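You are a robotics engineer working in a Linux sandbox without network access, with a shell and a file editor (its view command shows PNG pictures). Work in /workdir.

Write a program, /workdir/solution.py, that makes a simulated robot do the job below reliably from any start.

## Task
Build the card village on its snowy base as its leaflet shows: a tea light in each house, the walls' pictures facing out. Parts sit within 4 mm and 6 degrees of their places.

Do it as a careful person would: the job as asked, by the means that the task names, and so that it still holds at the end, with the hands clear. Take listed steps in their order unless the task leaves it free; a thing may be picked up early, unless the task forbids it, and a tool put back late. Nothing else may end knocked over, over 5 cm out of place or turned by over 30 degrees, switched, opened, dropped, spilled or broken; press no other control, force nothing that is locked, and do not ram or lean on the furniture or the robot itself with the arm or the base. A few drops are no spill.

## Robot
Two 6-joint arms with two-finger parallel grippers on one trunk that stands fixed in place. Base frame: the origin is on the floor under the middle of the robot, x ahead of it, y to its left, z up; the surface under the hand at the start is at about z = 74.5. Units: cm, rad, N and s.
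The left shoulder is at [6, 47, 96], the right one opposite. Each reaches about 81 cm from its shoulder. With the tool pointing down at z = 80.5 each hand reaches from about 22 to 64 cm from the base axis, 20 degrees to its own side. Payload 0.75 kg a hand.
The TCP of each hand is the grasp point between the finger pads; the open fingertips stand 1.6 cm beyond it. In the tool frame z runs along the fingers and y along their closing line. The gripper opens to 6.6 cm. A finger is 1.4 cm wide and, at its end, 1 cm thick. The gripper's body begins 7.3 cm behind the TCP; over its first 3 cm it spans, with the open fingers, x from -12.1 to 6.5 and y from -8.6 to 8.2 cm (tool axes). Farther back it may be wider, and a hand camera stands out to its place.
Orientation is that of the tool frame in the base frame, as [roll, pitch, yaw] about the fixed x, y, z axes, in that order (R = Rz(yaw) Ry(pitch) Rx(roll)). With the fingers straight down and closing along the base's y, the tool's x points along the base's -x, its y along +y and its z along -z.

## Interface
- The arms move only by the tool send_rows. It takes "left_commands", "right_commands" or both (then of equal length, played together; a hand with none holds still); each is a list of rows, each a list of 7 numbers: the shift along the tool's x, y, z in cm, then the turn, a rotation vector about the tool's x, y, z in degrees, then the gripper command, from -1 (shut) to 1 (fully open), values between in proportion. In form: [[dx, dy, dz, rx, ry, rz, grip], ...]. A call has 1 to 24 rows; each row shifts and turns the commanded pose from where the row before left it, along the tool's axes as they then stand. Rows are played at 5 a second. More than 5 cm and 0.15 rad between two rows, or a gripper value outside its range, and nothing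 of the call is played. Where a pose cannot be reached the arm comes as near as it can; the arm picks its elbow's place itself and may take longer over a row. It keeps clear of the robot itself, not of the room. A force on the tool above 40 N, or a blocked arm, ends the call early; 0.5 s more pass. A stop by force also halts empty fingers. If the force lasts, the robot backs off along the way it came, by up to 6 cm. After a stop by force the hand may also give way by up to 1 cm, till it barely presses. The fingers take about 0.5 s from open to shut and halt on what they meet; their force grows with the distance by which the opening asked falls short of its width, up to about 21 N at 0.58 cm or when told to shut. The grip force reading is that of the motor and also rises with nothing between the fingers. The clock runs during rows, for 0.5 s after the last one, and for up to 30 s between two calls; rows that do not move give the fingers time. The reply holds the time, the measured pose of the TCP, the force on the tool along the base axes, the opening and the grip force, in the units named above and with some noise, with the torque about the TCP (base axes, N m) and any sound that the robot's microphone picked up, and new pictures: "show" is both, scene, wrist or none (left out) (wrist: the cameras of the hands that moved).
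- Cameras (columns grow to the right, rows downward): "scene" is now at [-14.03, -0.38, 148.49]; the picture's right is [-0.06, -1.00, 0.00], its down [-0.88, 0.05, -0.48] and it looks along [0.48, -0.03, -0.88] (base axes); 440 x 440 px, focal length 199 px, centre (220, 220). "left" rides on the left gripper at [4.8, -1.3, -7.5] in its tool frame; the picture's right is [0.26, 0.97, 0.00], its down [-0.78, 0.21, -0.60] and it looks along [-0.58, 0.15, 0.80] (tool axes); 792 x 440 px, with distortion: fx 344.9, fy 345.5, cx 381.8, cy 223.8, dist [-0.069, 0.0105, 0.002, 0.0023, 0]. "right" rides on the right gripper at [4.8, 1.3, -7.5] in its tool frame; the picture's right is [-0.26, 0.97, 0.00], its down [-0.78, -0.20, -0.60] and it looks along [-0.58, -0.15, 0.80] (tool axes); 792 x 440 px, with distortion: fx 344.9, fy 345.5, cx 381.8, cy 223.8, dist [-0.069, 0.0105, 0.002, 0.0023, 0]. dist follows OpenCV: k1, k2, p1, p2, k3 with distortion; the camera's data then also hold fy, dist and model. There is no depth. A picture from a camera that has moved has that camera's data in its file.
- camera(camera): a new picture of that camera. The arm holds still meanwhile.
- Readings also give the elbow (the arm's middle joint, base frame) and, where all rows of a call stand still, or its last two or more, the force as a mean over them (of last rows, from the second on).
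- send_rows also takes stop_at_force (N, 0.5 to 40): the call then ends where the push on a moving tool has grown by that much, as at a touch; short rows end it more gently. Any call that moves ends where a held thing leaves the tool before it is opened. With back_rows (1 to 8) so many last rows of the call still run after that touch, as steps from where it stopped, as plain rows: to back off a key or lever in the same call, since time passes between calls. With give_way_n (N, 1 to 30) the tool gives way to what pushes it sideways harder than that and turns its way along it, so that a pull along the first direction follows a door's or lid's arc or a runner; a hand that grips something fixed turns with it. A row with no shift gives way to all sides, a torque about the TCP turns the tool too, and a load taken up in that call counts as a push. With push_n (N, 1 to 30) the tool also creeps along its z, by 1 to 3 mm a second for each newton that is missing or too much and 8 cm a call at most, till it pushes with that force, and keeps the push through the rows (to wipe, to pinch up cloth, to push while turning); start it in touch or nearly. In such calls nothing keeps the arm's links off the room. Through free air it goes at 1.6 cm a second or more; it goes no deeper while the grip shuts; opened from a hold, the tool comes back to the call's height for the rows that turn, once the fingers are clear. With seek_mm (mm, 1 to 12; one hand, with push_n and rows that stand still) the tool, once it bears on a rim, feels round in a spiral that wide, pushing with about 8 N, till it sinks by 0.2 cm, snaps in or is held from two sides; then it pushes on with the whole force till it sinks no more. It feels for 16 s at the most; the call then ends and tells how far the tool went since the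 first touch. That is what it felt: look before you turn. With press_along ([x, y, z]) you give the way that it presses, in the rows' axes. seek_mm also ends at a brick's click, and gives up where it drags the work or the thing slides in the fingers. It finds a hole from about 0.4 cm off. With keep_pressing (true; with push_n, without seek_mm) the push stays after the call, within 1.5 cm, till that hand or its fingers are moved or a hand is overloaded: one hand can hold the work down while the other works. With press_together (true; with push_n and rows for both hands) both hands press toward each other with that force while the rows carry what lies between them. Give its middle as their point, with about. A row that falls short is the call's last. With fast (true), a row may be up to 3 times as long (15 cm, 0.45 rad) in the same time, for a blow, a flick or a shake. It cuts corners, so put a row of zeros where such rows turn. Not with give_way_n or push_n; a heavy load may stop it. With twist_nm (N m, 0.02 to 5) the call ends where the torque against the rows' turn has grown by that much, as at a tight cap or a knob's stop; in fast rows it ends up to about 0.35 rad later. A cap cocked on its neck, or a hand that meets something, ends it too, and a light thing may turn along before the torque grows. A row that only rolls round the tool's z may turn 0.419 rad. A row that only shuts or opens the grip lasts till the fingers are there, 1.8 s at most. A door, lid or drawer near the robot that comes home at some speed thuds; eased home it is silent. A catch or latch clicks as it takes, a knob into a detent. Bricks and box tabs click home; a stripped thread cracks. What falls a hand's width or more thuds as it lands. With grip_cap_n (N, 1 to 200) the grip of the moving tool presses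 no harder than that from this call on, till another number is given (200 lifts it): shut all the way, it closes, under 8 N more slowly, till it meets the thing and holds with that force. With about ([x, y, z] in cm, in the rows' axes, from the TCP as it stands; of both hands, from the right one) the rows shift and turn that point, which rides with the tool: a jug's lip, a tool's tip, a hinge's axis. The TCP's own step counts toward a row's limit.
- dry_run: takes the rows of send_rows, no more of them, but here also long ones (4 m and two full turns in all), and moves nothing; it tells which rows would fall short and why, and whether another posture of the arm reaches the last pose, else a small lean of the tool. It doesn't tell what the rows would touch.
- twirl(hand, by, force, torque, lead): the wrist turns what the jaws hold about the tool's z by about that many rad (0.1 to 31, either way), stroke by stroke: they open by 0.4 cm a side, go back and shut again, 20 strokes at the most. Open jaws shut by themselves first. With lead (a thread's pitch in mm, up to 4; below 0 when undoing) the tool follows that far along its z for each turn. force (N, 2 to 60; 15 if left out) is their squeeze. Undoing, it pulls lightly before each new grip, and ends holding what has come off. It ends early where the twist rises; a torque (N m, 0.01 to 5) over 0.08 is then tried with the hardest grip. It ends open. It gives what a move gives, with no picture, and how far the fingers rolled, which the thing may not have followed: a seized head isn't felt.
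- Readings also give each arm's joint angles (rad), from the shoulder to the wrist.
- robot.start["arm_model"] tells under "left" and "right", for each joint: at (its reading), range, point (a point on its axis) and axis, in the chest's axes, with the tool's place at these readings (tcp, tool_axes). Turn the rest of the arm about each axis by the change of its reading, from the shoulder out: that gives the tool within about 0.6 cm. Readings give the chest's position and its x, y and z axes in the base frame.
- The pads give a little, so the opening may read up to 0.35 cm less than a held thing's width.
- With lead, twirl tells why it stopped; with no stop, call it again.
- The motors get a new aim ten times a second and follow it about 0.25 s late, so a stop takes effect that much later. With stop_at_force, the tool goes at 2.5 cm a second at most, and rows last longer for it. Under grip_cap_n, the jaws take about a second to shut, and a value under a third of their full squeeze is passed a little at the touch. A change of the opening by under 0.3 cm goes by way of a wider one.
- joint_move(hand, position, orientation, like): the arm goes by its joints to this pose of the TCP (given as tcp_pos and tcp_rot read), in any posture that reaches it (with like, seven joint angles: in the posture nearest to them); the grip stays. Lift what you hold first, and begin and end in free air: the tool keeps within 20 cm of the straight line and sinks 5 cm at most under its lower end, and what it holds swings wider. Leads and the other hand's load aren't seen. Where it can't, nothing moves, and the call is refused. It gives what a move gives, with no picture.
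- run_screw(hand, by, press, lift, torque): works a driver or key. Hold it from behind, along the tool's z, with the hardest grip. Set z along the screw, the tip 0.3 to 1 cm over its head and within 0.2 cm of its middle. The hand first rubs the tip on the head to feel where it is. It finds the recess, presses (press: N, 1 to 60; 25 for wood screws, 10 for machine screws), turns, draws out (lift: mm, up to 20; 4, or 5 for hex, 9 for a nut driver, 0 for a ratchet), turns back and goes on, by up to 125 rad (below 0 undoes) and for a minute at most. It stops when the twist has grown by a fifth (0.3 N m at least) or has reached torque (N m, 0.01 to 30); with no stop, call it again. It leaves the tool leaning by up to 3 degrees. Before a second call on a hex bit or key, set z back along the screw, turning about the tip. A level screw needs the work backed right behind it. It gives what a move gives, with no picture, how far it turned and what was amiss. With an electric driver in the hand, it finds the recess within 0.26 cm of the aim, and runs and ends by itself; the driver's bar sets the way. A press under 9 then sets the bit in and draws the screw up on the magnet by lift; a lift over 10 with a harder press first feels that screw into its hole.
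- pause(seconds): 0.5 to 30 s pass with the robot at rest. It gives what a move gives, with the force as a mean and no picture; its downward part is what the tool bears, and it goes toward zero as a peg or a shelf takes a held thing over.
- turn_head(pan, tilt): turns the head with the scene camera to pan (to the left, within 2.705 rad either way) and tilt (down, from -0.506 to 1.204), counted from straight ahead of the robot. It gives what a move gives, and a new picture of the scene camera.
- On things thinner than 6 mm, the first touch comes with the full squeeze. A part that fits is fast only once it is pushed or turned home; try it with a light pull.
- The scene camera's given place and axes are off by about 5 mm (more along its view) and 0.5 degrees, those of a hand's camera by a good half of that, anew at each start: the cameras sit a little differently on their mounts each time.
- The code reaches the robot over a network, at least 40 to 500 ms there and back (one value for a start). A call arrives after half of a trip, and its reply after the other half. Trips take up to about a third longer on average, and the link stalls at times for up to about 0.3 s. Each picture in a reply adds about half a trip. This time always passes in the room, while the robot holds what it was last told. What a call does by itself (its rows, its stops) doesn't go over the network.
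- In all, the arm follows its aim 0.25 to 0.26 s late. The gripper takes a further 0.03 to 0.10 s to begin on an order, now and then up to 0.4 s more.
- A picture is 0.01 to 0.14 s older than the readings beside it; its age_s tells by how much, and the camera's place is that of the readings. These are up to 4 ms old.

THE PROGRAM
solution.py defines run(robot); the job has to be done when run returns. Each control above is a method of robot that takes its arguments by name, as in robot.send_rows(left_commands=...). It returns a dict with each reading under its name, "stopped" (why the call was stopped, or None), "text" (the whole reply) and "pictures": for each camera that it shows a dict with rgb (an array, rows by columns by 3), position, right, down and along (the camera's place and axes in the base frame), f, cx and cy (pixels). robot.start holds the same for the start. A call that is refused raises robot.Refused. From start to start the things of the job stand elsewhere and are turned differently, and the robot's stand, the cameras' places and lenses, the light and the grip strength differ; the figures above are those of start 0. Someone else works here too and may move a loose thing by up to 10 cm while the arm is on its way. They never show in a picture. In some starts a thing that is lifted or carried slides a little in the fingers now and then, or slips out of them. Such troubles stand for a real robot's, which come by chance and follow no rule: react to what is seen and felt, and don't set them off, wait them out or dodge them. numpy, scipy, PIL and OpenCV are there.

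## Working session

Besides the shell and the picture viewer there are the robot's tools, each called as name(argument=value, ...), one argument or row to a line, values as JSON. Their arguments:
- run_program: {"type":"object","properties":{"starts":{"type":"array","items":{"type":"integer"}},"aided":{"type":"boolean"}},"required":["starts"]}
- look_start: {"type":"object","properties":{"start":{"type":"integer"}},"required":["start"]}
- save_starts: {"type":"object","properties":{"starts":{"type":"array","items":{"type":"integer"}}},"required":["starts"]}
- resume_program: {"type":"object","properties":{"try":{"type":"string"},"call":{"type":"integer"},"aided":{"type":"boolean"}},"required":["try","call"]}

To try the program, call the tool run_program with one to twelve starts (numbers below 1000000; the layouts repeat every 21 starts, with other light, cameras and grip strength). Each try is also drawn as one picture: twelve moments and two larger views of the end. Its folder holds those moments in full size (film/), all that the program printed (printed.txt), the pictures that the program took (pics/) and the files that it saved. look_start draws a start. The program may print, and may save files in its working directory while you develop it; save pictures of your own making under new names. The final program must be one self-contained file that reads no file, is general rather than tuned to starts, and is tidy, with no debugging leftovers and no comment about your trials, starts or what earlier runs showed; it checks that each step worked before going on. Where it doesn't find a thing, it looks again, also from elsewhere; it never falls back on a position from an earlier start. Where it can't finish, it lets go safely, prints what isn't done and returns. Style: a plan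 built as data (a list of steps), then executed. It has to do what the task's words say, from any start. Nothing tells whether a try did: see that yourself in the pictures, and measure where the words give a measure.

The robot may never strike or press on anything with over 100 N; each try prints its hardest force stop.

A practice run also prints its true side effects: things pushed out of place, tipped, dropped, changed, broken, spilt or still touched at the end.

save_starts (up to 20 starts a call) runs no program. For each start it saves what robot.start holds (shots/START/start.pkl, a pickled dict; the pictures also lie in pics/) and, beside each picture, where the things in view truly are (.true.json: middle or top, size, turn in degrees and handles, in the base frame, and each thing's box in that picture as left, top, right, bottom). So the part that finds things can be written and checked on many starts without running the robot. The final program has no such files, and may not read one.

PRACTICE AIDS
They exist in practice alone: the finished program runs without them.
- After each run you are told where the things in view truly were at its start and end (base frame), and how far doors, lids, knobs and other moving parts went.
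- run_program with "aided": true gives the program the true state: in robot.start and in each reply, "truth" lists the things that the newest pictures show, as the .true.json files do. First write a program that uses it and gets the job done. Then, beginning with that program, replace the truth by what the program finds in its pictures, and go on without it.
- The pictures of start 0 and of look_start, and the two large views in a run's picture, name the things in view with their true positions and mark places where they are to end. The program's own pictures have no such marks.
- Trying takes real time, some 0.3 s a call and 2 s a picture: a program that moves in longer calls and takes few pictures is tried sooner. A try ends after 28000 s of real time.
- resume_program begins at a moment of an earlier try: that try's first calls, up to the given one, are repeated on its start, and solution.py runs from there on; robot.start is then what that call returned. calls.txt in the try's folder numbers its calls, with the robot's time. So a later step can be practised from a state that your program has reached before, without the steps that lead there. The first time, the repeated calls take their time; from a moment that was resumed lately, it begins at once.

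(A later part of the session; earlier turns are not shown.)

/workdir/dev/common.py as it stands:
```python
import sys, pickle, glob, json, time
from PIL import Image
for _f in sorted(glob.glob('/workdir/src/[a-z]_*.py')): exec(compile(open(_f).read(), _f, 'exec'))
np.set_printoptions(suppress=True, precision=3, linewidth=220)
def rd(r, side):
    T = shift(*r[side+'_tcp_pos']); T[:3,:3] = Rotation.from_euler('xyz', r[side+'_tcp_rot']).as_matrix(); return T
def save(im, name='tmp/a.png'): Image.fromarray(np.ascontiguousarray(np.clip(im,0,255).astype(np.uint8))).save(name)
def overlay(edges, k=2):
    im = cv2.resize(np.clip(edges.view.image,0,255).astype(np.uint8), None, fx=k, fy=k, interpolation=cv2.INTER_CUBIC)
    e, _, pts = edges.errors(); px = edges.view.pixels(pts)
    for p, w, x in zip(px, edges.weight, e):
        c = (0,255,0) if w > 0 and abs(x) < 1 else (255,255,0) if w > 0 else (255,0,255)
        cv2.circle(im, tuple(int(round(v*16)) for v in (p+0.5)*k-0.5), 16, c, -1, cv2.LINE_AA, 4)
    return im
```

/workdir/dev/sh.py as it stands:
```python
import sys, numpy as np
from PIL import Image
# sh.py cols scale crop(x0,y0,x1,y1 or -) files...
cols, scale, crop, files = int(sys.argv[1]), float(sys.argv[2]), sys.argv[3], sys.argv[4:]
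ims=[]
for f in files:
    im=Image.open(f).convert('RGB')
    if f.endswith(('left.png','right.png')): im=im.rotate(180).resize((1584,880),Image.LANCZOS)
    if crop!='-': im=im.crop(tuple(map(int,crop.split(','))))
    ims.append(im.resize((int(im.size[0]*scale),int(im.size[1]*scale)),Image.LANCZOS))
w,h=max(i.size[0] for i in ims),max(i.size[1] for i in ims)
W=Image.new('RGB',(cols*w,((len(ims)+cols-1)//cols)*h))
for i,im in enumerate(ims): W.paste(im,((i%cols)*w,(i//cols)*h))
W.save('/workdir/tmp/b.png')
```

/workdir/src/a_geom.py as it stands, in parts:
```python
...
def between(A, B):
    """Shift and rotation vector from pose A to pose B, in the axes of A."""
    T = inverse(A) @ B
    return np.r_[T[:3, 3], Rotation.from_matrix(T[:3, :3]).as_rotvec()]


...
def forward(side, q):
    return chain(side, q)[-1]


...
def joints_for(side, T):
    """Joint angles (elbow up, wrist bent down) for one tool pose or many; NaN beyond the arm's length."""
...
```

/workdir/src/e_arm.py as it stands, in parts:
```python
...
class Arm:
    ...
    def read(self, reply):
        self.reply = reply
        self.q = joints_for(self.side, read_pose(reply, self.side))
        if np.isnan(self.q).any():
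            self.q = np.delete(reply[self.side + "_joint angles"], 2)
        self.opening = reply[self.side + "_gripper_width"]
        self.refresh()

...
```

run_program(
  starts=[5,6,7,8,9],
  aided=true,
)

```text
start 5: the program ran to its end; ended at 482 s after 161 calls; force stops 0; side effects: village red front is still touched; picture: runs/017_start5/film.png
truly, at the start (base frame, cm): village base middle [38.2, -9.3, 75.4], turned 94.0 degrees; battery tea light middle [27.2, 17.5, 76.3], turned 132.0 degrees; snowy roof middle [41.1, 13.5, 77.5], turned -101.0 degrees; door wall middle [51.9, -10.2, 79.6], turned -90.0 degrees; gable wall middle [58.1, -3.8, 79.6], turned -90.0 degrees; window wall middle [51.9, 15.0, 78.0], turned -90.0 degrees; window wall middle [51.9, -27.0, 78.0], turned -90.0 degrees; battery tea light middle [38.6, -32.0, 76.3], turned 85.0 degrees; snowy roof middle [70.2, -22.1, 77.5], turned -103.0 degrees; door wall middle [58.1, 13.0, 80.6], turned -90.0 degrees; gable wall middle [58.1, -20.6, 80.6], turned -90.0 degrees; window wall middle [58.1, -12.2, 79.0], turned -90.0 degrees; window wall middle [51.9, -1.8, 79.0], turned -90.0 degrees; short fir half middle [51.9, 6.6, 78.5], turned -90.0 degrees; tall fir half middle [58.1, 4.6, 79.7], turned -90.0 degrees; short fir half middle [51.9, -18.6, 78.5], turned -90.0 degrees
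truly, at the end (base frame, cm): village base middle [38.3, -9.2, 75.4], turned 94.0 degrees; battery tea light middle [36.9, -4.4, 77.8], turned -116.0 degrees; snowy roof middle [41.1, 13.5, 77.5], turned -101.0 degrees; door wall middle [40.5, -13.7, 80.8], turned 95.0 degrees; gable wall middle [58.1, -3.8, 79.6], turned -90.0 degrees; window wall middle [51.9, 15.0, 78.0], turned -90.0 degrees; window wall middle [51.9, -27.0, 78.0], turned -90.0 degrees; battery tea light middle [37.6, -14.1, 77.8], turned -94.0 degrees; snowy roof middle [70.2, -22.1, 77.5], turned -103.0 degrees; door wall middle [58.1, 13.0, 80.6], turned -90.0 degrees; gable wall middle [58.1, -20.6, 80.6], turned -90.0 degrees; window wall middle [58.1, -12.2, 79.0], turned -90.0 degrees; window wall middle [51.9, -1.8, 79.0], turned -90.0 degrees; short fir half middle [51.9, 6.6, 78.5], turned -90.0 degrees; tall fir half middle [58.1, 4.6, 79.7], turned -90.0 degrees; short fir half middle [51.9, -18.6, 78.5], turned -90.0 degrees
Trouble('the red door does not go in')
['light', 'light']
calls 161 real 720 pic 104 move 419 cpu 93 MB 202

start 6: the program ran to its end; ended at 1331 s after 464 calls; force stops 0; side effects: village blue left is still touched; picture: runs/017_start6/film.png
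truly, at the start (base frame, cm): village base middle [37.6, 1.0, 75.4], turned -100.0 degrees; battery tea light middle [29.3, 22.9, 76.3], turned 74.0 degrees; snowy roof middle [65.8, 14.2, 77.5], turned -151.0 degrees; door wall middle [50.3, -4.4, 79.6], turned -89.0 degrees; gable wall middle [56.4, 2.2, 79.6], turned -89.0 degrees; window wall middle [49.7, 20.8, 78.0], turned -89.0 degrees; window wall middle [50.7, -21.2, 78.0], turned -89.0 degrees; battery tea light middle [32.6, -29.9, 76.3], turned 80.0 degrees; snowy roof middle [41.5, -23.9, 77.5], turned -98.0 degrees; door wall middle [55.9, 19.0, 80.6], turned -89.0 degrees; gable wall middle [56.8, -14.6, 80.6], turned -89.0 degrees; window wall middle [56.6, -6.2, 79.0], turned -89.0 degrees; window wall middle [50.1, 4.0, 79.0], turned -89.0 degrees; short fir half middle [49.9, 12.4, 78.5], turned -89.0 degrees; tall fir half middle [56.2, 10.6, 79.7], turned -89.0 degrees; short fir half middle [50.5, -12.8, 78.5], turned -89.0 degrees
truly, at the end (base frame, cm): village base middle [37.6, 1.0, 75.4], turned -100.0 degrees; battery tea light middle [39.7, 5.5, 77.8], turned -100.0 degrees; snowy roof middle [65.8, 14.2, 77.5], turned -151.0 degrees; door wall middle [36.4, 6.3, 79.6], turned -100.0 degrees; gable wall middle [42.9, 5.0, 79.6], turned 80.0 degrees; window wall middle [40.2, 8.5, 78.0], turned 169.0 degrees; window wall middle [39.1, 2.8, 78.0], turned -10.0 degrees; battery tea light middle [38.0, -3.9, 77.8], turned -115.0 degrees; snowy roof middle [41.5, -23.9, 77.5], turned -98.0 degrees; door wall middle [35.0, -3.4, 80.6], turned -101.0 degrees; gable wall middle [40.8, -4.5, 80.6], turned 80.0 degrees; window wall middle [37.5, -6.9, 80.3], turned -11.0 degrees; window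 wall middle [50.2, 4.0, 79.0], turned -89.0 degrees; short fir half middle [50.0, 12.4, 78.5], turned -89.0 degrees; tall fir half middle [56.3, 10.6, 79.7], turned -89.0 degrees; short fir half middle [50.6, -12.8, 78.5], turned -89.0 degrees
Trouble('the blue window has slid in the fingers')
['red window', 'red door', 'red window', 'blue door', 'red gable', 'blue gable', 'light', 'light']
calls 464 real 1925 pic 307 move 1303 cpu 176 MB 214

start 7: the program ran to its end; ended at 612 s after 220 calls; force stops 0; side effects: village red front is still touched; picture: runs/017_start7/film.png
truly, at the start (base frame, cm): village base middle [34.3, 1.3, 75.4], turned -83.0 degrees; battery tea light middle [31.0, 24.4, 76.3], turned -169.0 degrees; snowy roof middle [40.0, 26.5, 77.5], turned -94.0 degrees; door wall middle [51.1, 1.3, 79.6], turned -90.0 degrees; gable wall middle [57.4, 7.6, 79.6], turned -90.0 degrees; window wall middle [51.2, 26.5, 78.0], turned -90.0 degrees; window wall middle [51.1, -15.5, 78.0], turned -90.0 degrees; battery tea light middle [37.3, -24.9, 76.3], turned 11.0 degrees; snowy roof middle [72.2, -21.2, 77.5], turned -3.0 degrees; door wall middle [57.4, 24.4, 80.6], turned -90.0 degrees; gable wall middle [57.3, -9.2, 80.6], turned -90.0 degrees; window wall middle [57.3, -0.8, 79.0], turned -90.0 degrees; window wall middle [51.2, 9.7, 79.0], turned -90.0 degrees; short fir half middle [51.2, 18.1, 78.5], turned -90.0 degrees; tall fir half middle [57.4, 16.0, 79.7], turned -90.0 degrees; short fir half middle [51.1, -7.1, 78.5], turned -90.0 degrees
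truly, at the end (base frame, cm): village base middle [34.4, 1.3, 75.4], turned -83.0 degrees; battery tea light middle [35.2, 6.2, 77.8], turned -113.0 degrees; snowy roof middle [40.0, 26.5, 77.5], turned -94.0 degrees; door wall middle [32.4, 5.8, 81.3], turned -83.0 degrees; gable wall middle [57.4, 7.6, 79.6], turned -90.0 degrees; window wall middle [51.2, 26.5, 78.0], turned -90.0 degrees; window wall middle [51.1, -15.5, 78.0], turned -90.0 degrees; battery tea light middle [36.2, -3.4, 77.8], turned -98.0 degrees; snowy roof middle [72.2, -21.2, 77.5], turned -3.0 degrees; door wall middle [33.8, -3.8, 80.6], turned -83.0 degrees; gable wall middle [57.3, -9.2, 80.6], turned -90.0 degrees; window wall middle [57.3, -0.8, 79.0], turned -90.0 degrees; window wall middle [51.2, 9.7, 79.0], turned -90.0 degrees; tall fir half middle [57.4, 16.0, 79.7], turned -90.0 degrees; short fir half middle [51.1, -7.1, 78.5], turned -90.0 degrees; tall fir half middle [57.3, -17.6, 79.7], turned -90.0 degrees
Trouble('the red door does not go in')
['blue door', 'light', 'light']
calls 220 real 957 pic 147 move 571 cpu 126 MB 206

start 8: the program ran to its end; ended at 1529 s after 507 calls; force stops 0; side effects: village blue left is still touched; picture: runs/017_start8/film.png
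truly, at the start (base frame, cm): village base middle [40.4, -2.9, 75.4], turned 89.0 degrees; battery tea light middle [29.2, 14.7, 76.3], turned 36.0 degrees; snowy roof middle [39.9, 19.6, 77.5], turned -88.0 degrees; door wall middle [50.8, -3.9, 79.6], turned -89.0 degrees; gable wall middle [56.9, 2.7, 79.6], turned -89.0 degrees; window wall middle [50.3, 21.3, 78.0], turned -89.0 degrees; window wall middle [51.1, -20.7, 78.0], turned -89.0 degrees; battery tea light middle [29.4, -11.8, 76.3], turned -18.0 degrees; snowy roof middle [39.6, -25.9, 77.5], turned -82.0 degrees; door wall middle [56.6, 19.4, 80.6], turned -89.0 degrees; gable wall middle [57.2, -14.1, 80.6], turned -89.0 degrees; window wall middle [57.1, -5.7, 79.0], turned -89.0 degrees; window wall middle [50.7, 4.5, 79.0], turned -89.0 degrees; short fir half middle [50.5, 12.9, 78.5], turned -89.0 degrees; tall fir half middle [56.7, 11.1, 79.7], turned -89.0 degrees; short fir half middle [51.0, -12.3, 78.5], turned -89.0 degrees
truly, at the end (base frame, cm): village base middle [40.6, -2.9, 75.4], turned 89.0 degrees; battery tea light middle [39.5, 2.0, 77.8], turned 72.0 degrees; snowy roof middle [39.9, 19.6, 77.5], turned -88.0 degrees; door wall middle [42.6, -7.8, 79.6], turned 89.0 degrees; gable wall middle [36.3, -7.7, 79.6], turned -91.0 degrees; window wall middle [39.4, -4.8, 78.0], turned 179.0 degrees; window wall middle [39.2, -10.7, 78.0], turned -1.0 degrees; battery tea light middle [39.3, -7.7, 77.8], turned -94.0 degrees; snowy roof middle [39.6, -25.9, 77.5], turned -82.0 degrees; door wall middle [43.0, 2.0, 80.6], turned 89.0 degrees; gable wall middle [36.5, 2.1, 80.6], turned -90.0 degrees; window wall middle [39.6, -0.6, 80.1], turned -1.0 degrees; window wall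 middle [39.5, 5.0, 79.0], turned 179.0 degrees; short fir half middle [50.4, 12.9, 78.5], turned -89.0 degrees; tall fir half middle [56.7, 11.0, 79.7], turned -89.0 degrees; short fir half middle [50.9, -12.2, 78.5], turned -89.0 degrees
Trouble('the blue window has slid in the fingers')
['red window', 'blue window', 'red door', 'red window', 'blue door', 'red gable', 'blue gable', 'light', 'light']
calls 507 real 2265 pic 344 move 1611 cpu 178 MB 213

start 9: the program ran to its end; ended at 744 s after 234 calls; force stops 0; side effects: village blue back is still touched; picture: runs/017_start9/film.png
truly, at the start (base frame, cm): village base middle [38.8, 1.8, 75.4], turned -85.0 degrees; battery tea light middle [28.5, 25.2, 76.3], turned 40.0 degrees; snowy roof middle [39.4, 26.5, 77.5], turned 89.0 degrees; door wall middle [50.9, -2.4, 79.6], turned -91.0 degrees; gable wall middle [57.2, 3.9, 79.6], turned -91.0 degrees; window wall middle [51.1, 22.8, 78.0], turned -91.0 degrees; window wall middle [50.8, -19.2, 78.0], turned -91.0 degrees; battery tea light middle [30.0, -24.3, 76.3], turned 30.0 degrees; snowy roof middle [42.5, -21.0, 77.5], turned -101.0 degrees; door wall middle [57.3, 20.7, 80.6], turned -91.0 degrees; gable wall middle [57.0, -12.9, 80.6], turned -91.0 degrees; window wall middle [57.1, -4.5, 79.0], turned -91.0 degrees; window wall middle [51.0, 6.0, 79.0], turned -91.0 degrees; short fir half middle [51.1, 14.4, 78.5], turned -91.0 degrees; tall fir half middle [57.2, 12.3, 79.7], turned -91.0 degrees; short fir half middle [50.8, -10.8, 78.5], turned -91.0 degrees
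truly, at the end (base frame, cm): village base middle [38.8, 1.8, 75.4], turned -85.0 degrees; snowy roof middle [39.4, 26.5, 77.5], turned 89.0 degrees; door wall middle [36.7, 6.5, 79.6], turned -85.0 degrees; gable wall middle [57.2, 3.9, 79.6], turned -91.0 degrees; window wall middle [51.2, 22.7, 78.0], turned -91.0 degrees; window wall middle [50.8, -19.2, 78.0], turned -91.0 degrees; battery tea light middle [40.5, -3.0, 77.8], turned -100.0 degrees; snowy roof middle [42.5, -21.0, 77.5], turned -101.0 degrees; door wall middle [37.5, -3.3, 80.6], turned -85.0 degrees; gable wall middle [37.7, -11.0, 82.1], turned -85.0 degrees; window wall middle [57.1, -4.5, 79.0], turned -91.0 degrees; window wall middle [51.1, 5.9, 79.0], turned -91.0 degrees; short fir half middle [51.1, 14.3, 78.5], turned -91.0 degrees; tall fir half middle [57.3, 12.3, 79.7], turned -91.0 degrees; short fir half middle [50.9, -10.8, 78.5], turned -91.0 degrees; tall fir half middle [57.0, -21.3, 79.7], turned -91.0 degrees
Trouble('the blue gable does not go in')
['red door', 'blue door', 'light', 'light']
calls 234 real 1123 pic 167 move 687 cpu 131 MB 204
```

```bash
cd /workdir; for s in 5 7 9; do echo "== $s"; grep -v "^ *File\|^    [a-z~^ ]" runs/017_start$s/notes.txt | tail -32 | cut -c1-170; done
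```

```text
== 5
121 shut 0.21 [0.01 0.04 -0.14 0.09 0.30 0.02]
123 lifted 0.21 [54 58] [-0.01 -0.00 -0.04 -0.06 -0.59 0.44]
130 hover [53 59] [107 137] [0.33 -0.27 2.47 -0.26 -0.38 0.12] hold [-0.01 0.04 -0.01 0.25 -0.45 0.37]
131 way [0.42 -0.30 -0.11 -0.48 -0.79 0.43] [0.20 1.60 2.30]
132 mouth [54 58] [95 137] [0.41 -0.29 1.12 -0.77 -0.63 0.48] hold [-0.01 0.01 0.04 -0.07 -0.43 0.45]
134 settled 0.86 [-0.09 0.07 1.12 -0.00 0.07 0.21]
135 down [0.23 -0.32 0.90 -0.77 -0.52 0.07] [-4.60 -3.00 14.70]
136 down [0.27 -0.40 0.90 -1.00 -0.64 0.00] [-1.90 0.00 19.30]
137 in [57 59] [91 137] [0.24 -0.37 0.85 -0.70 -0.51 -0.18] hold [-0.05 0.04 0.01 0.23 -0.24 0.26]
139 mouth [52 59] [105 137] [0.18 -0.10 1.30 -0.25 -0.35 0.35] hold [-0.07 0.02 0.02 0.02 -0.04 0.52]
140 settled 0.85 [0.01 0.07 1.32 0.08 0.12 0.34]
141 down [0.27 -0.33 0.86 -0.69 -0.53 0.19] [0.30 2.50 15.70]
142 down [0.36 -0.41 0.86 -0.87 -0.76 0.23] [-1.90 0.70 19.30]
143 in [55 59] [100 137] [0.35 -0.38 0.85 -0.76 -0.87 -0.08] hold [-0.10 0.05 0.01 0.25 -0.07 0.13]
145 mouth [50 59] [91 137] [0.03 -0.14 1.23 -0.35 0.13 0.57] hold [-0.13 0.02 0.03 0.01 0.29 0.56]
146 settled 0.57 [0.08 -0.04 1.42 -0.29 0.01 0.56]
147 down [0.20 -0.14 0.76 -0.50 -0.57 -0.04] [-4.30 -3.20 15.00]
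148 down [0.18 -0.16 0.72 -0.50 -0.57 -0.10] [-4.90 -2.50 18.30]
149 in [56 59] [84 137] [0.17 -0.09 0.70 -0.15 -0.99 -0.13] hold [-0.12 0.07 0.02 0.39 -0.09 0.55]
151 mouth [55 59] [97 137] [0.01 -0.10 1.14 -0.51 -0.07 0.04] hold [-0.13 0.02 0.03 -0.05 0.16 0.58]
152 settled 0.35 [-0.05 -0.01 1.23 -0.40 0.10 0.02]
153 down [0.09 -0.12 0.64 -0.23 -0.52 0.09] [-6.20 -5.90 14.30]
154 down [0.08 -0.14 0.62 -0.40 -0.30 -0.05] [-5.20 -4.60 17.30]
155 in [51 59] [83 126] [0.05 -0.05 0.59 0.04 -0.39 0.03] hold [-0.12 0.07 0.02 0.41 0.00 0.64]
157 mouth [56 59] [103 137] [0.03 -0.06 1.32 -0.44 -0.23 -0.05] hold [-0.13 0.02 0.03 -0.09 -0.05 0.66]
157 settled 0.80 [0.03 -0.06 1.32 -0.44 -0.23 -0.05]
158 down [0.38 -0.39 0.88 -1.11 -0.75 -0.04] [-0.90 -0.20 14.90]
159 down [0.39 -0.43 0.87 -1.05 -0.81 0.23] [-4.90 -3.80 17.20]
160 in [55 59] [95 137] [0.40 -0.40 0.85 -0.78 -0.66 -0.08] hold [-0.13 0.04 0.02 0.19 0.14 0.36]
Traceback (most recent call last):
<run_path>.Trouble: the red door does not go in

== 7
175 shut 0.20 [-0.14 0.04 0.08 0.12 -0.01 -0.07]
177 lifted 0.20 [81 92] [-0.06 0.00 -0.02 0.03 0.16 0.09]
183 hover [72 92] [122 141] [0.07 0.38 2.69 0.65 -0.62 0.19] hold [-0.11 0.00 -0.01 0.07 0.05 0.16]
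184 way [0.09 0.27 0.06 0.38 -0.43 -0.09] [1.00 0.00 2.60]
185 mouth [77 91] [107 140] [0.09 0.22 1.30 0.40 -0.36 -0.26] hold [-0.11 0.00 0.00 0.09 0.20 0.09]
187 settled 0.38 [-0.02 -0.02 1.28 0.46 -0.07 -0.35]
188 down [0.24 0.34 0.83 0.47 -0.99 0.02] [-3.40 4.80 13.40]
189 down [0.44 0.45 0.82 0.89 -1.11 0.39] [-2.90 5.30 14.80]
190 in [75 90] [108 145] [0.43 0.41 0.81 0.69 -0.67 0.55] hold [-0.16 -0.02 -0.01 -0.14 0.71 0.29]
192 mouth [74 90] [115 140] [0.15 0.34 1.64 0.72 -0.72 0.10] hold [-0.16 -0.00 0.01 0.08 0.77 0.11]
195 settled 0.58 [-0.03 0.05 1.22 0.32 0.14 -0.41]
196 down [0.41 0.51 0.85 0.80 -1.12 0.32] [-1.70 3.00 12.40]
197 down [0.55 0.48 0.87 1.00 -1.47 -0.12] [-2.90 5.00 12.70]
198 in [67 92] [108 145] [0.52 0.46 0.81 0.80 -1.21 0.11] hold [-0.22 -0.01 -0.02 -0.09 1.07 0.27]
200 mouth [71 91] [113 140] [0.17 0.17 1.70 0.65 -0.59 -0.14] hold [-0.21 -0.00 0.01 0.04 1.02 0.15]
202 settled 0.71 [-0.07 0.06 1.26 0.39 0.27 -0.28]
203 down [0.19 0.13 0.60 0.27 -0.46 -0.28] [-3.20 6.00 10.80]
204 down [0.25 0.17 0.59 0.27 -0.90 -0.14] [-3.10 7.30 16.40]
205 in [68 89] [102 138] [0.14 0.07 0.57 -0.25 -0.39 0.13] hold [-0.29 -0.06 0.00 -0.44 1.57 0.32]
207 mouth [75 90] [113 140] [0.14 0.32 1.63 1.01 -0.27 0.13] hold [-0.30 -0.00 0.02 0.04 1.83 0.16]
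208 settled 0.83 [0.01 0.06 1.51 0.63 -0.08 -0.11]
209 down [0.27 0.36 0.84 0.61 -0.87 0.18] [-3.90 5.10 13.10]
210 down [0.55 0.44 0.82 0.94 -1.38 0.08] [-3.70 6.40 12.20]
211 in [69 88] [112 145] [0.43 0.37 0.81 0.73 -0.31 0.13] hold [-0.46 -0.03 0.02 -0.18 2.82 0.40]
213 mouth [68 88] [113 140] [0.17 0.42 1.63 0.85 -0.42 -0.18] hold [-0.47 -0.00 0.04 0.08 2.91 0.15]
216 settled 0.96 [-0.14 -0.01 1.15 0.31 0.30 -0.44]
217 down [0.26 0.44 0.87 0.73 -0.85 0.15] [-3.30 3.80 10.90]
218 down [0.49 0.52 0.89 1.11 -1.20 -0.10] [-2.30 5.40 11.50]
219 in [70 87] [108 145] [0.46 0.46 0.79 0.76 -0.75 0.06] hold [-0.53 -0.03 -0.01 -0.27 3.43 0.37]
Traceback (most recent call last):
<run_path>.Trouble: the red door does not go in

== 9
188 shut 0.22 [-0.07 -0.01 0.08 -0.23 0.08 0.10]
190 lifted 0.22 [59 66] [-0.11 -0.01 0.09 -0.09 0.12 0.10]
195 hover [53 66] [110 149] [-0.12 0.53 2.75 0.60 0.19 0.11] hold [-0.10 -0.01 0.06 -0.07 -0.08 0.04]
196 way [-0.20 0.35 0.05 0.64 0.37 -0.02] [2.00 0.80 2.30]
197 mouth [49 66] [114 148] [-0.25 0.32 1.24 0.65 0.63 -0.24] hold [-0.12 -0.02 0.03 -0.10 0.14 -0.22]
201 settled 0.43 [0.03 -0.02 1.35 0.18 0.51 -0.03]
202 down [-0.22 0.53 0.77 0.99 0.67 0.01] [-6.30 -6.70 10.00]
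203 down [-0.48 0.70 0.79 1.27 1.30 -0.45] [-0.20 -1.80 13.80]
204 in [53 66] [116 149] [-0.37 0.62 0.78 0.95 0.49 -0.55] hold [0.01 -0.07 0.03 -0.40 -0.63 -0.43]
206 mouth [58 66] [110 149] [0.01 0.27 1.50 1.05 -0.05 0.63] hold [0.02 -0.02 0.04 -0.09 -0.69 -0.09]
207 settled 0.70 [-0.02 0.04 1.50 0.65 -0.14 0.25]
208 down [-0.21 0.48 0.79 0.81 0.53 -0.19] [-3.00 -2.40 11.80]
209 down [-0.50 0.67 0.78 1.27 1.13 -0.00] [-1.40 -2.00 13.40]
210 in [50 65] [115 149] [-0.46 0.64 0.78 0.98 0.75 -0.66] hold [0.11 -0.07 0.03 -0.41 -1.20 -0.52]
212 mouth [55 65] [121 149] [-0.10 0.29 1.54 1.17 0.10 0.49] hold [0.12 -0.02 0.03 -0.09 -1.19 -0.17]
213 settled 0.53 [-0.03 0.03 1.43 0.61 0.11 0.31]
214 down [-0.23 0.44 0.76 0.97 0.78 -0.06] [-2.90 -2.50 11.30]
215 down [-0.31 0.50 0.77 1.08 0.90 -0.39] [-3.70 -5.30 12.70]
216 in [50 64] [121 149] [-0.29 0.44 0.77 0.71 0.51 -0.85] hold [0.18 -0.08 0.03 -0.45 -1.63 -0.56]
218 mouth [52 64] [119 148] [-0.06 0.31 1.63 0.98 0.22 0.51] hold [0.20 -0.02 0.04 -0.09 -1.66 -0.19]
223 settled 0.35 [0.05 0.02 1.20 0.27 -0.16 0.42]
224 down [-0.20 0.55 0.79 0.98 0.73 -0.02] [-1.00 -1.40 11.10]
225 down [-0.35 0.65 0.78 1.15 0.98 -0.61] [-3.90 -4.80 13.50]
226 in [51 62] [120 148] [-0.29 0.56 0.77 0.75 0.53 -0.88] hold [0.26 -0.08 0.04 -0.49 -2.08 -0.51]
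228 mouth [53 62] [117 149] [-0.07 0.14 1.54 0.78 0.07 0.43] hold [0.27 -0.03 0.05 -0.14 -2.12 -0.20]
230 settled 0.42 [-0.04 -0.00 1.29 0.42 -0.15 0.50]
231 down [-0.28 0.52 0.76 1.14 0.75 -0.23] [-1.50 -0.60 11.90]
232 down [-0.32 0.50 0.76 1.03 0.91 -0.06] [-3.20 -1.80 12.60]
233 in [51 62] [123 149] [-0.33 0.46 0.79 0.92 0.82 -0.39] hold [0.28 -0.06 0.05 -0.33 -2.24 -0.42]
Traceback (most recent call last):
<run_path>.Trouble: the blue gable does not go in
```

```bash
cd /workdir && cat > dev/fr.py <<'EOF'
exec(open('dev/common.py').read())
np.set_printoptions(precision=1)
def load(run):
    M=pickle.load(open(f'runs/{run}/moves.pkl','rb')); return M
if __name__=='__main__':
    M=load(sys.argv[1]); a,b=int(sys.argv[2]),int(sys.argv[3])
    for n,side,q0,a0,A,q1,lead in M:
        if a<=n<=b: print(n,side[0],len(A),'da',(A[-1]-a0)*1e3,'dq',(q1-q0)*1e3,'off',(A[-1]-q1)*1e3)
    print(lead*1e3, q1)
EOF
python dev/fr.py 017_start5 124 160;  python dev/fr.py 017_start9 191 210
```

```text
126 r 36 da [  203.6  -241.9   513.4  -284.8   -23.5 -2936.2] dq [  194.1  -275.4   514.2  -290.2   -24.  -2935.9] off [  6.2  -7.6 -17.9   0.3   2.4   6. ]
129 l 52 da [   11.   1315.1 -1169.5   791.4  -183.5 -2128.8] dq [    6.7  1317.8 -1168.4   780.4  -175.7 -2113.7] off [  2.8 -15.9  -6.7  12.2  -7.   -9.5]
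131 r 3 da [ -3.1  18.9  29.7  -6.  -39.    4.8] dq [ -0.1  14.8  20.5   0.2 -43.3  -0.1] off [ 1.  -7.6 -1.  -7.1  7.9 10.6]
133 r 3 da [ -7.3 -25.9   9.2   0.    4.8   0. ] dq [-1.6 -1.4 12.7 -0.   5.1  2.1] off [ -5.2 -33.2  -4.2  -5.6   6.8   7.3]
134 r 3 da [  0.   -4.4 -15.4   0.    1.3   0. ] dq [-1.1 -1.6 -5.3  0.8  8.8 -2.3] off [ -4.2 -36.1 -14.4  -6.4  -0.7   9.6]
135 r 4 da [ -0.7  52.6  12.2   5.  -31.    0.7] dq [  0.    4.8  -2.3  -2.  -18.7   5.8] off [ -4.9  11.7   0.1   0.6 -12.9   4.5]
136 r 4 da [-0.5  4.   1.9  4.3 -5.7  0.9] dq [ 0.1 -0.8  1.7 -1.3 -4.9  2.6] off [ -5.5  16.6   0.4   6.2 -13.7   2.8]
138 r 2 da [  6.  -57.2  -5.4   0.6  36.2 -17.2] dq [ -0.5  -8.    0.8   8.   14.7 -11.7] off [  1.6 -32.8  -5.7  -2.5   9.3  -1.7]
140 r 3 da [-8.1  0.   4.1  0.   1.5  0. ] dq [ 0.8  0.6 -0.7 -1.7  9.9  0.4] off [ -6.9 -31.5  -2.4  -2.2   1.8  -1.2]
141 r 5 da [ -0.6  47.8   8.   -0.7 -42.3  13.8] dq [ -1.1   7.1   2.5  -1.7 -26.7   5.5] off [ -6.4   9.3   3.1  -1.2 -13.9   7.1]
142 r 4 da [ 0.   4.   1.8  4.2 -5.7  0.8] dq [-0.3 -0.5  0.3  0.7 -5.  -0.5] off [ -6.1  13.8   4.6   2.3 -14.6   8.4]
144 r 2 da [  9.8 -53.  -25.   -6.6  42.5 -18.2] dq [-0.2 -5.3 -0.5  0.5 20.5 -8. ] off [  3.7 -33.3 -20.8  -4.1   9.8  -2.3]
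146 r 3 da [ 0.   0.  15.4  8.3  0.   0. ] dq [ 0.7 -4.8  1.7  2.5  2.6 -0.5] off [  2.8 -28.5  -5.5   1.7   5.7  -1.7]
147 r 5 da [-11.2  47.8   9.8   4.2 -41.7  14.7] dq [ -2.5   7.6   9.2   5.1 -25.4   8.9] off [ -5.9  11.6  -4.9   0.8 -10.6   4.1]
148 r 4 da [-0.1  4.   1.8 -6.5 -5.7  0.8] dq [-0.6  0.7  0.2  0.  -0.8  0.5] off [ -5.4  15.   -3.4  -5.7 -15.5   4.4]
150 r 2 da [ 14.7 -49.9 -27.9  -8.5  47.2   2.4] dq [ 2.  -3.2 -7.1 -6.3 20.9  1.7] off [  7.4 -31.1 -25.5  -7.8  11.7   5.2]
152 r 3 da [ 0.  -2.2 21.7  0.   1.6  0. ] dq [ 0.7 -1.8  0.2 -0.6  5.3  0.7] off [  6.4 -30.3  -5.   -6.5   9.8   4. ]
153 r 5 da [-13.5  49.8   1.7  14.2 -39.4 -10.1] dq [ -4.4  10.1   2.    9.  -18.2  -7.6] off [ -2.7   9.5  -5.2  -1.4 -11.4   1.4]
154 r 3 da [ 9.8  4.   1.7 -6.9 -5.7  9.6] dq [ 1.9  1.2 -1.  -4.5  1.   6.3] off [  5.2  12.3  -2.5  -3.7 -18.2   4.7]
156 r 2 da [  2.9 -53.2 -24.4  -6.5  44.4   0.9] dq [  1.6  -7.2 -10.3  -1.   22.6   1.5] off [  6.1 -34.7 -15.6  -7.5   2.3   5.1]
158 r 5 da [ -6.5  53.7  12.9   9.7 -31.7  -1.1] dq [  1.5   8.8  -1.5  -2.  -21.8   5. ] off [-1.9 12.6 -3.2  4.2 -5.2 -0.7]
159 r 4 da [ -5.8   4.    3.2   1.4  -5.7 -10.2] dq [-1.   1.2 -1.9  0.9  0.1 -6.2] off [ -6.7  15.4   2.    4.7 -11.   -4.6]
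[[  5.   -4.   -5.    2.6   4.3   4. ]
 [ -6.  -33.3 -18.4  -4.   -8.   -7. ]] [ 0.8  0.7  1.3 -0.1  1.3 -0.8]
192 r 42 da [ 225.8 -495.   953.    96.  -451.4  -88.9] dq [ 230.4 -522.3  939.    96.8 -430.6  -85.5] off [ -1.6  -8.6 -12.6   0.4 -10.7   4.4]
194 l 47 da [ 723.1  877.1 -558.6 -480.7 -709.9 1087.2] dq [ 708.3  873.7 -549.9 -470.9 -704.8 1067.6] off [  7.5 -10.2 -12.5  -5.1 -10.5   6.6]
196 r 4 da [  8.6  24.   27.4  22.9 -33.2 -31.2] dq [  2.8  21.6  22.   24.5 -41.6 -28.2] off [ 4.7 -7.4 -4.  -1.8  2.8  0.8]
198 r 3 da [  0.  -26.7   7.    0.    3.    0. ] dq [ 0.5 -4.6  6.4 -3.8  1.5 -0.1] off [  3.6 -29.9  -4.9  -0.5   5.5   4.6]
199 r 3 da [0.  0.  2.1 0.  1.6 0. ] dq [ 0.2 -1.8  1.8 -0.4 -1.1  0.4] off [  3.4 -28.2  -4.6  -0.1   8.2   4.2]
200 r 3 da [0.  0.  1.5 0.  1.5 0. ] dq [ 0.1 -2.2  1.7 -2.6  9.9 -1.3] off [  3.3 -26.   -4.8   2.5  -0.3   5.5]
201 r 3 da [ -8.7  20.1 -17.4   0.    0.    0. ] dq [-4.   0.8 -1.5  8.1 -0.3 -2.9] off [ -1.3  -6.7 -20.7  -5.5  -0.    8.5]
202 r 5 da [  9.6  31.4  -0.7  11.8 -29.5 -23.9] dq [  0.9  17.9  -6.4   5.3 -23.3 -13.7] off [  7.3   6.8 -15.    0.9  -6.2  -1.7]
203 r 4 da [ 0.   4.9 15.7  3.4 -5.7  2.2] dq [ -0.1   0.5   2.3  14.4 -12.5  -6.4] off [  7.5  11.1  -1.6 -10.1   0.6   6.9]
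205 r 2 da [-12.2 -58.4  -2.2  -5.1  32.3   4.9] dq [ -1.5 -20.5   5.1 -10.2  22.4  -2.4] off [ -3.5 -27.5  -8.   -5.2   9.6  15.7]
207 r 3 da [ 9.3 21.5  2.3  4.2  0.   6.5] dq [ 2.7 -1.3  1.6 -1.3  2.3 12.2] off [ 2.5 -4.  -7.2  5.9  4.7  1.5]
208 r 5 da [-11.1  30.6   6.6  25.1 -35.7 -37.5] dq [ -6.2  20.   -1.7  25.6 -21.5 -24.9] off [ -2.4   6.7   1.1   5.4  -9.5 -11.1]
209 r 4 da [ 7.4  4.9  1.7  3.8 -5.6 -5.2] dq [  0.2   2.3   0.3  15.  -10.3 -18.2] off [ 4.8  9.2  2.4 -5.8 -4.8  2. ]
[[  3.7  -5.7  -8.1   3.    2.8   4. ]
 [ -4.2 -33.2 -19.   -4.   -8.   -7. ]] [0.7 0.4 1.8 0.6 0.8 1.8]
```

```bash
cd /workdir && cat > dev/t2.py <<'EOF'
exec(open('dev/common.py').read()); np.set_printoptions(precision=1)
L=pickle.load(open('runs/017_start9/log.pkl','rb'))
for n,name,kw,r in L:
    if 190<=n<=204:
        q=joints_for('right',rd(r,'right')); j=np.delete(r['right_joint angles'],2)
        print(n,'r' if 'right_commands' in kw else '-',len(kw.get('right_commands',[])),r['right_tcp_pos'],r['right_tcp_rot'],(j*1e3).astype(int),(q-j)*1e3,r['clock'])
D=np.array([joints_for('right',rd(r,'right'))-np.delete(r['right_joint angles'],2) for n,name,kw,r in L]); print(D.mean(0)*1e3,D.std(0)*1e3)
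P=np.array([between(forward('right',np.delete(r['right_joint angles'],2)),rd(r,'right')) for n,name,kw,r in L]); print(P.std(0)*[10,10,10,1e3,1e3,1e3])
EOF
python dev/t2.py
```

```text
190 r 1 [57.28, -13.36, 86.91] [-3.105, -0.454, 1.529] [ 449  932  782  438 1265 1953] [-0.3 -1.2  1.5 -0.8  0.3  0.7] 646.7
191 r 24 [42.7, -12.46, 94.74] [-3.117, -0.464, 1.588] [ 602  380 1497  459 1063 1963] [-0.8  0.6 -0.5 -0.8  1.1  1.2] 653.2
192 r 18 [38.15, -11.37, 87.31] [-3.103, -0.456, 1.615] [ 681  408 1723  534  833 1869] [-1.9  0.5 -0.5 -0.   1.6 -0.8] 657.8
193 - 0 [38.25, -11.33, 87.34] [-3.107, -0.457, 1.614] [ 679  408 1721  534  831 1868] [ 0.2  0.6  0.4 -0.9 -0.1  2.1] 664.3
194 - 0 [38.32, -11.3, 87.36] [-3.108, -0.457, 1.614] [ 679  410 1719  534  831 1868] [-0.  -0.2 -0.5 -2.1  0.5  3.3] 669.9
195 r 1 [38.34, -11.29, 87.36] [-3.109, -0.459, 1.614] [ 679  410 1717  534  831 1868] [-0.5 -0.3  2.4  0.6 -1.5  0.7] 671.2
196 r 4 [38.17, -11.25, 85.91] [-3.11, -0.462, 1.611] [ 681  431 1742  562  787 1836] [ 0.3  0.3 -0.6 -3.   0.9  4.6] 674.4
197 r 1 [38.12, -11.23, 85.87] [-3.11, -0.463, 1.613] [ 682  431 1744  562  785 1836] [-0.1  0.6 -1.2 -0.5  1.8  0.9] 675.5
198 r 3 [37.95, -11.38, 85.87] [-3.109, -0.459, 1.616] [ 682  428 1749  559  789 1836] [ 0.4 -1.   0.3 -1.3 -0.7  0.7] 678.4
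199 r 3 [37.93, -11.4, 85.9] [-3.11, -0.459, 1.616] [ 682  424 1751  559  787 1836] [ 0.6  1.3  0.  -1.7  0.2  1.1] 679.9
200 r 3 [37.72, -11.51, 85.92] [-3.103, -0.455, 1.62] [ 682  422 1754  555  796 1836] [ 0.7  1.1 -1.3 -0.3  1.1 -0.2] 681.4
201 r 3 [37.87, -11.51, 85.98] [-3.101, -0.461, 1.613] [ 679  424 1751  562  796 1833] [-0.4 -0.1  0.2  0.8  0.8 -0.1] 683.0
202 r 5 [38.29, -11.26, 85.39] [-3.117, -0.464, 1.62] [ 679  442 1744  571  775 1817] [ 0.6 -0.2  0.8 -2.9 -1.5  2.2] 685.0
203 r 4 [38.41, -11.08, 85.41] [-3.122, -0.475, 1.614] [ 679  443 1747  583  763 1810] [ 0.5 -0.7  0.1 -0.5 -2.   2.8] 686.9
204 r 1 [38.4, -11.06, 85.4] [-3.122, -0.475, 1.616] [ 681  443 1747  583  761 1810] [-1.3  0.  -0.8 -0.3  0.9  1.2] 688.0
[ 0.  -0.3  0.4 -0.4 -0.3  0.9] [0.7 0.8 1.2 1.2 1.3 1.3]
[0.3 0.3 0.3 0.9 1.  1. ]
```

```bash
cd /workdir && for s in 6 8; do echo "== $s"; grep -E "LEG|settled| in |placed|Trouble|!" runs/017_start$s/notes.txt | grep -v "raise" | sed -E 's/ hold.*//; s/\[[0-9]+ [0-9]+\] //g' | cut -c1-100 | awk '/LEG/{printf "\n%s %s %s %s:", $1,$3,$4,$5} /settled/{printf " s%s",$3} / in /{printf " (%s %s %s)",$3,$4,$5} /Trouble|!/{print}' ; tail -22 runs/017_start$s/notes.txt | grep -v "^ *File\|^    [a-z~^ ]" | cut -c1-170; done
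```

```text
== 6

56 light right [-0.28: s0.54 ([-0.35 0.07 0.41) s0.25 ([-0.09 0.05 0.02)
95 light left [-0.28: s0.74 ([-0.07 -0.12 0.03)
130 blue door left: s0.53 ([-0.03 0.00 -0.02)
170 red door right: s0.79 ([-0.04 0.03 -0.02)
197 blue gable right: s0.82 ([0.05 -0.02 0.01)
227 red gable left: s0.74 ([-0.05 0.04 -0.01)
267 red gable left: s0.85 ([-0.01 0.01 -0.04)
296 red window left: s0.87 ([-0.09 0.05 0.58) s0.90 ([-0.02 0.03 0.10)
336 red window right: s0.58 ([0.11 0.13 0.66) s0.69 ([-0.05 -0.03 -0.04)
379 blue window right: s0.98 ([-0.34 0.58 0.78) s0.82 ([0.04 0.08 -0.08)
417 blue window right: s0.98 ([0.19 0.69 0.87) s0.91 ([0.17 0.69 0.87) s0.60 ([0.20 0.58 0.88) s0.17 ([0.25 0.64 0.86) (line 1474, in) (line 1463, in) (line 1354, in) (line 1305, in) (line 1292, in) (blue window has)<run_path>.Trouble: the blue window has slid in the fingers
459 settled 0.17 [-0.01 -0.01 1.28 0.14 0.17 -0.04]
460 down [0.20 0.51 0.86 1.10 -0.49 -0.13] [-3.20 -5.40 13.10]
461 down [0.25 0.66 0.83 1.37 -0.64 0.18] [-6.30 -7.20 14.80]
462 in [10 39] [35 71] [0.25 0.64 0.86 1.25 -0.60 0.32] hold [-0.16 0.01 0.27 -0.44 0.75 0.29]
464 mouth [5 42] [39 90] [-0.13 0.09 1.33 0.13 0.11 -0.19] hold [-0.33 0.01 0.29 -0.42 0.98 0.40]
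Traceback (most recent call last):
<run_path>.Trouble: the blue window has slid in the fingers

== 8

58 light left [-0.28: s0.69 ([-0.02 -0.14 0.03)
85 light right [-0.28: s1.29 ([0.04 0.13 0.05)
121 blue gable right: s0.79 ([-0.05 0.01 0.01)
149 red door right: s0.53 ([0.12 -0.02 0.63) s0.93 ([-0.03 0.01 0.02)
189 blue door left: s0.74 ([0.04 0.02 -0.02)
221 red gable left: s0.52 ([0.48 0.44 0.82) s0.70 ([0.52 0.44 0.83) s0.93 ([0.34 0.43 0.83) s0.56 ([-0.00 0.03 -0.03)
275 red window right: s0.89 ([0.24 0.32 0.95) s0.70 ([0.11 0.13 0.75) s0.61 ([0.11 0.13 0.76) s0.85 ([-0.05 0.09 0.17)
331 red window left: s0.60 ([-0.21 0.49 0.89) s0.68 ([0.03 0.05 0.08)
378 blue window left: s0.87 ([0.13 0.06 0.05)
405 blue window left: s0.56 ([-0.01 0.02 -0.03)
438 blue window right: s0.54 ([0.12 0.05 -0.05)
470 blue window right: s0.86 ([-0.13 0.21 0.98) (line 1474, in) (line 1463, in) (line 1354, in) (line 1305, in) (line 1292, in) (blue window has)<run_path>.Trouble: the blue window has slid in the fingers
502 settled 0.86 [-0.13 0.05 1.23 0.73 -0.14 0.04]
503 down [-0.15 0.21 0.96 0.45 0.08 -0.03] [-10.70 -12.00 10.00]
504 down [-0.13 0.25 0.96 0.56 -0.03 -0.03] [-6.40 -5.90 13.90]
505 in [5 31] [90 179] [-0.13 0.21 0.98 0.55 0.82 -0.20] hold [0.06 -0.11 0.33 0.51 0.33 0.61]
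507 mouth [8 34] [75 175] [-0.04 0.19 1.28 0.02 1.18 1.00] hold [0.10 -0.09 0.33 0.41 1.57 1.30]
Traceback (most recent call last):
<run_path>.Trouble: the blue window has slid in the fingers
```

```bash
cd /workdir && python dev/sh.py 2 0.6 - runs/017_start6/o0464_*.jpg runs/017_start8/o0507_*.jpg
```

```text
(no output)
```

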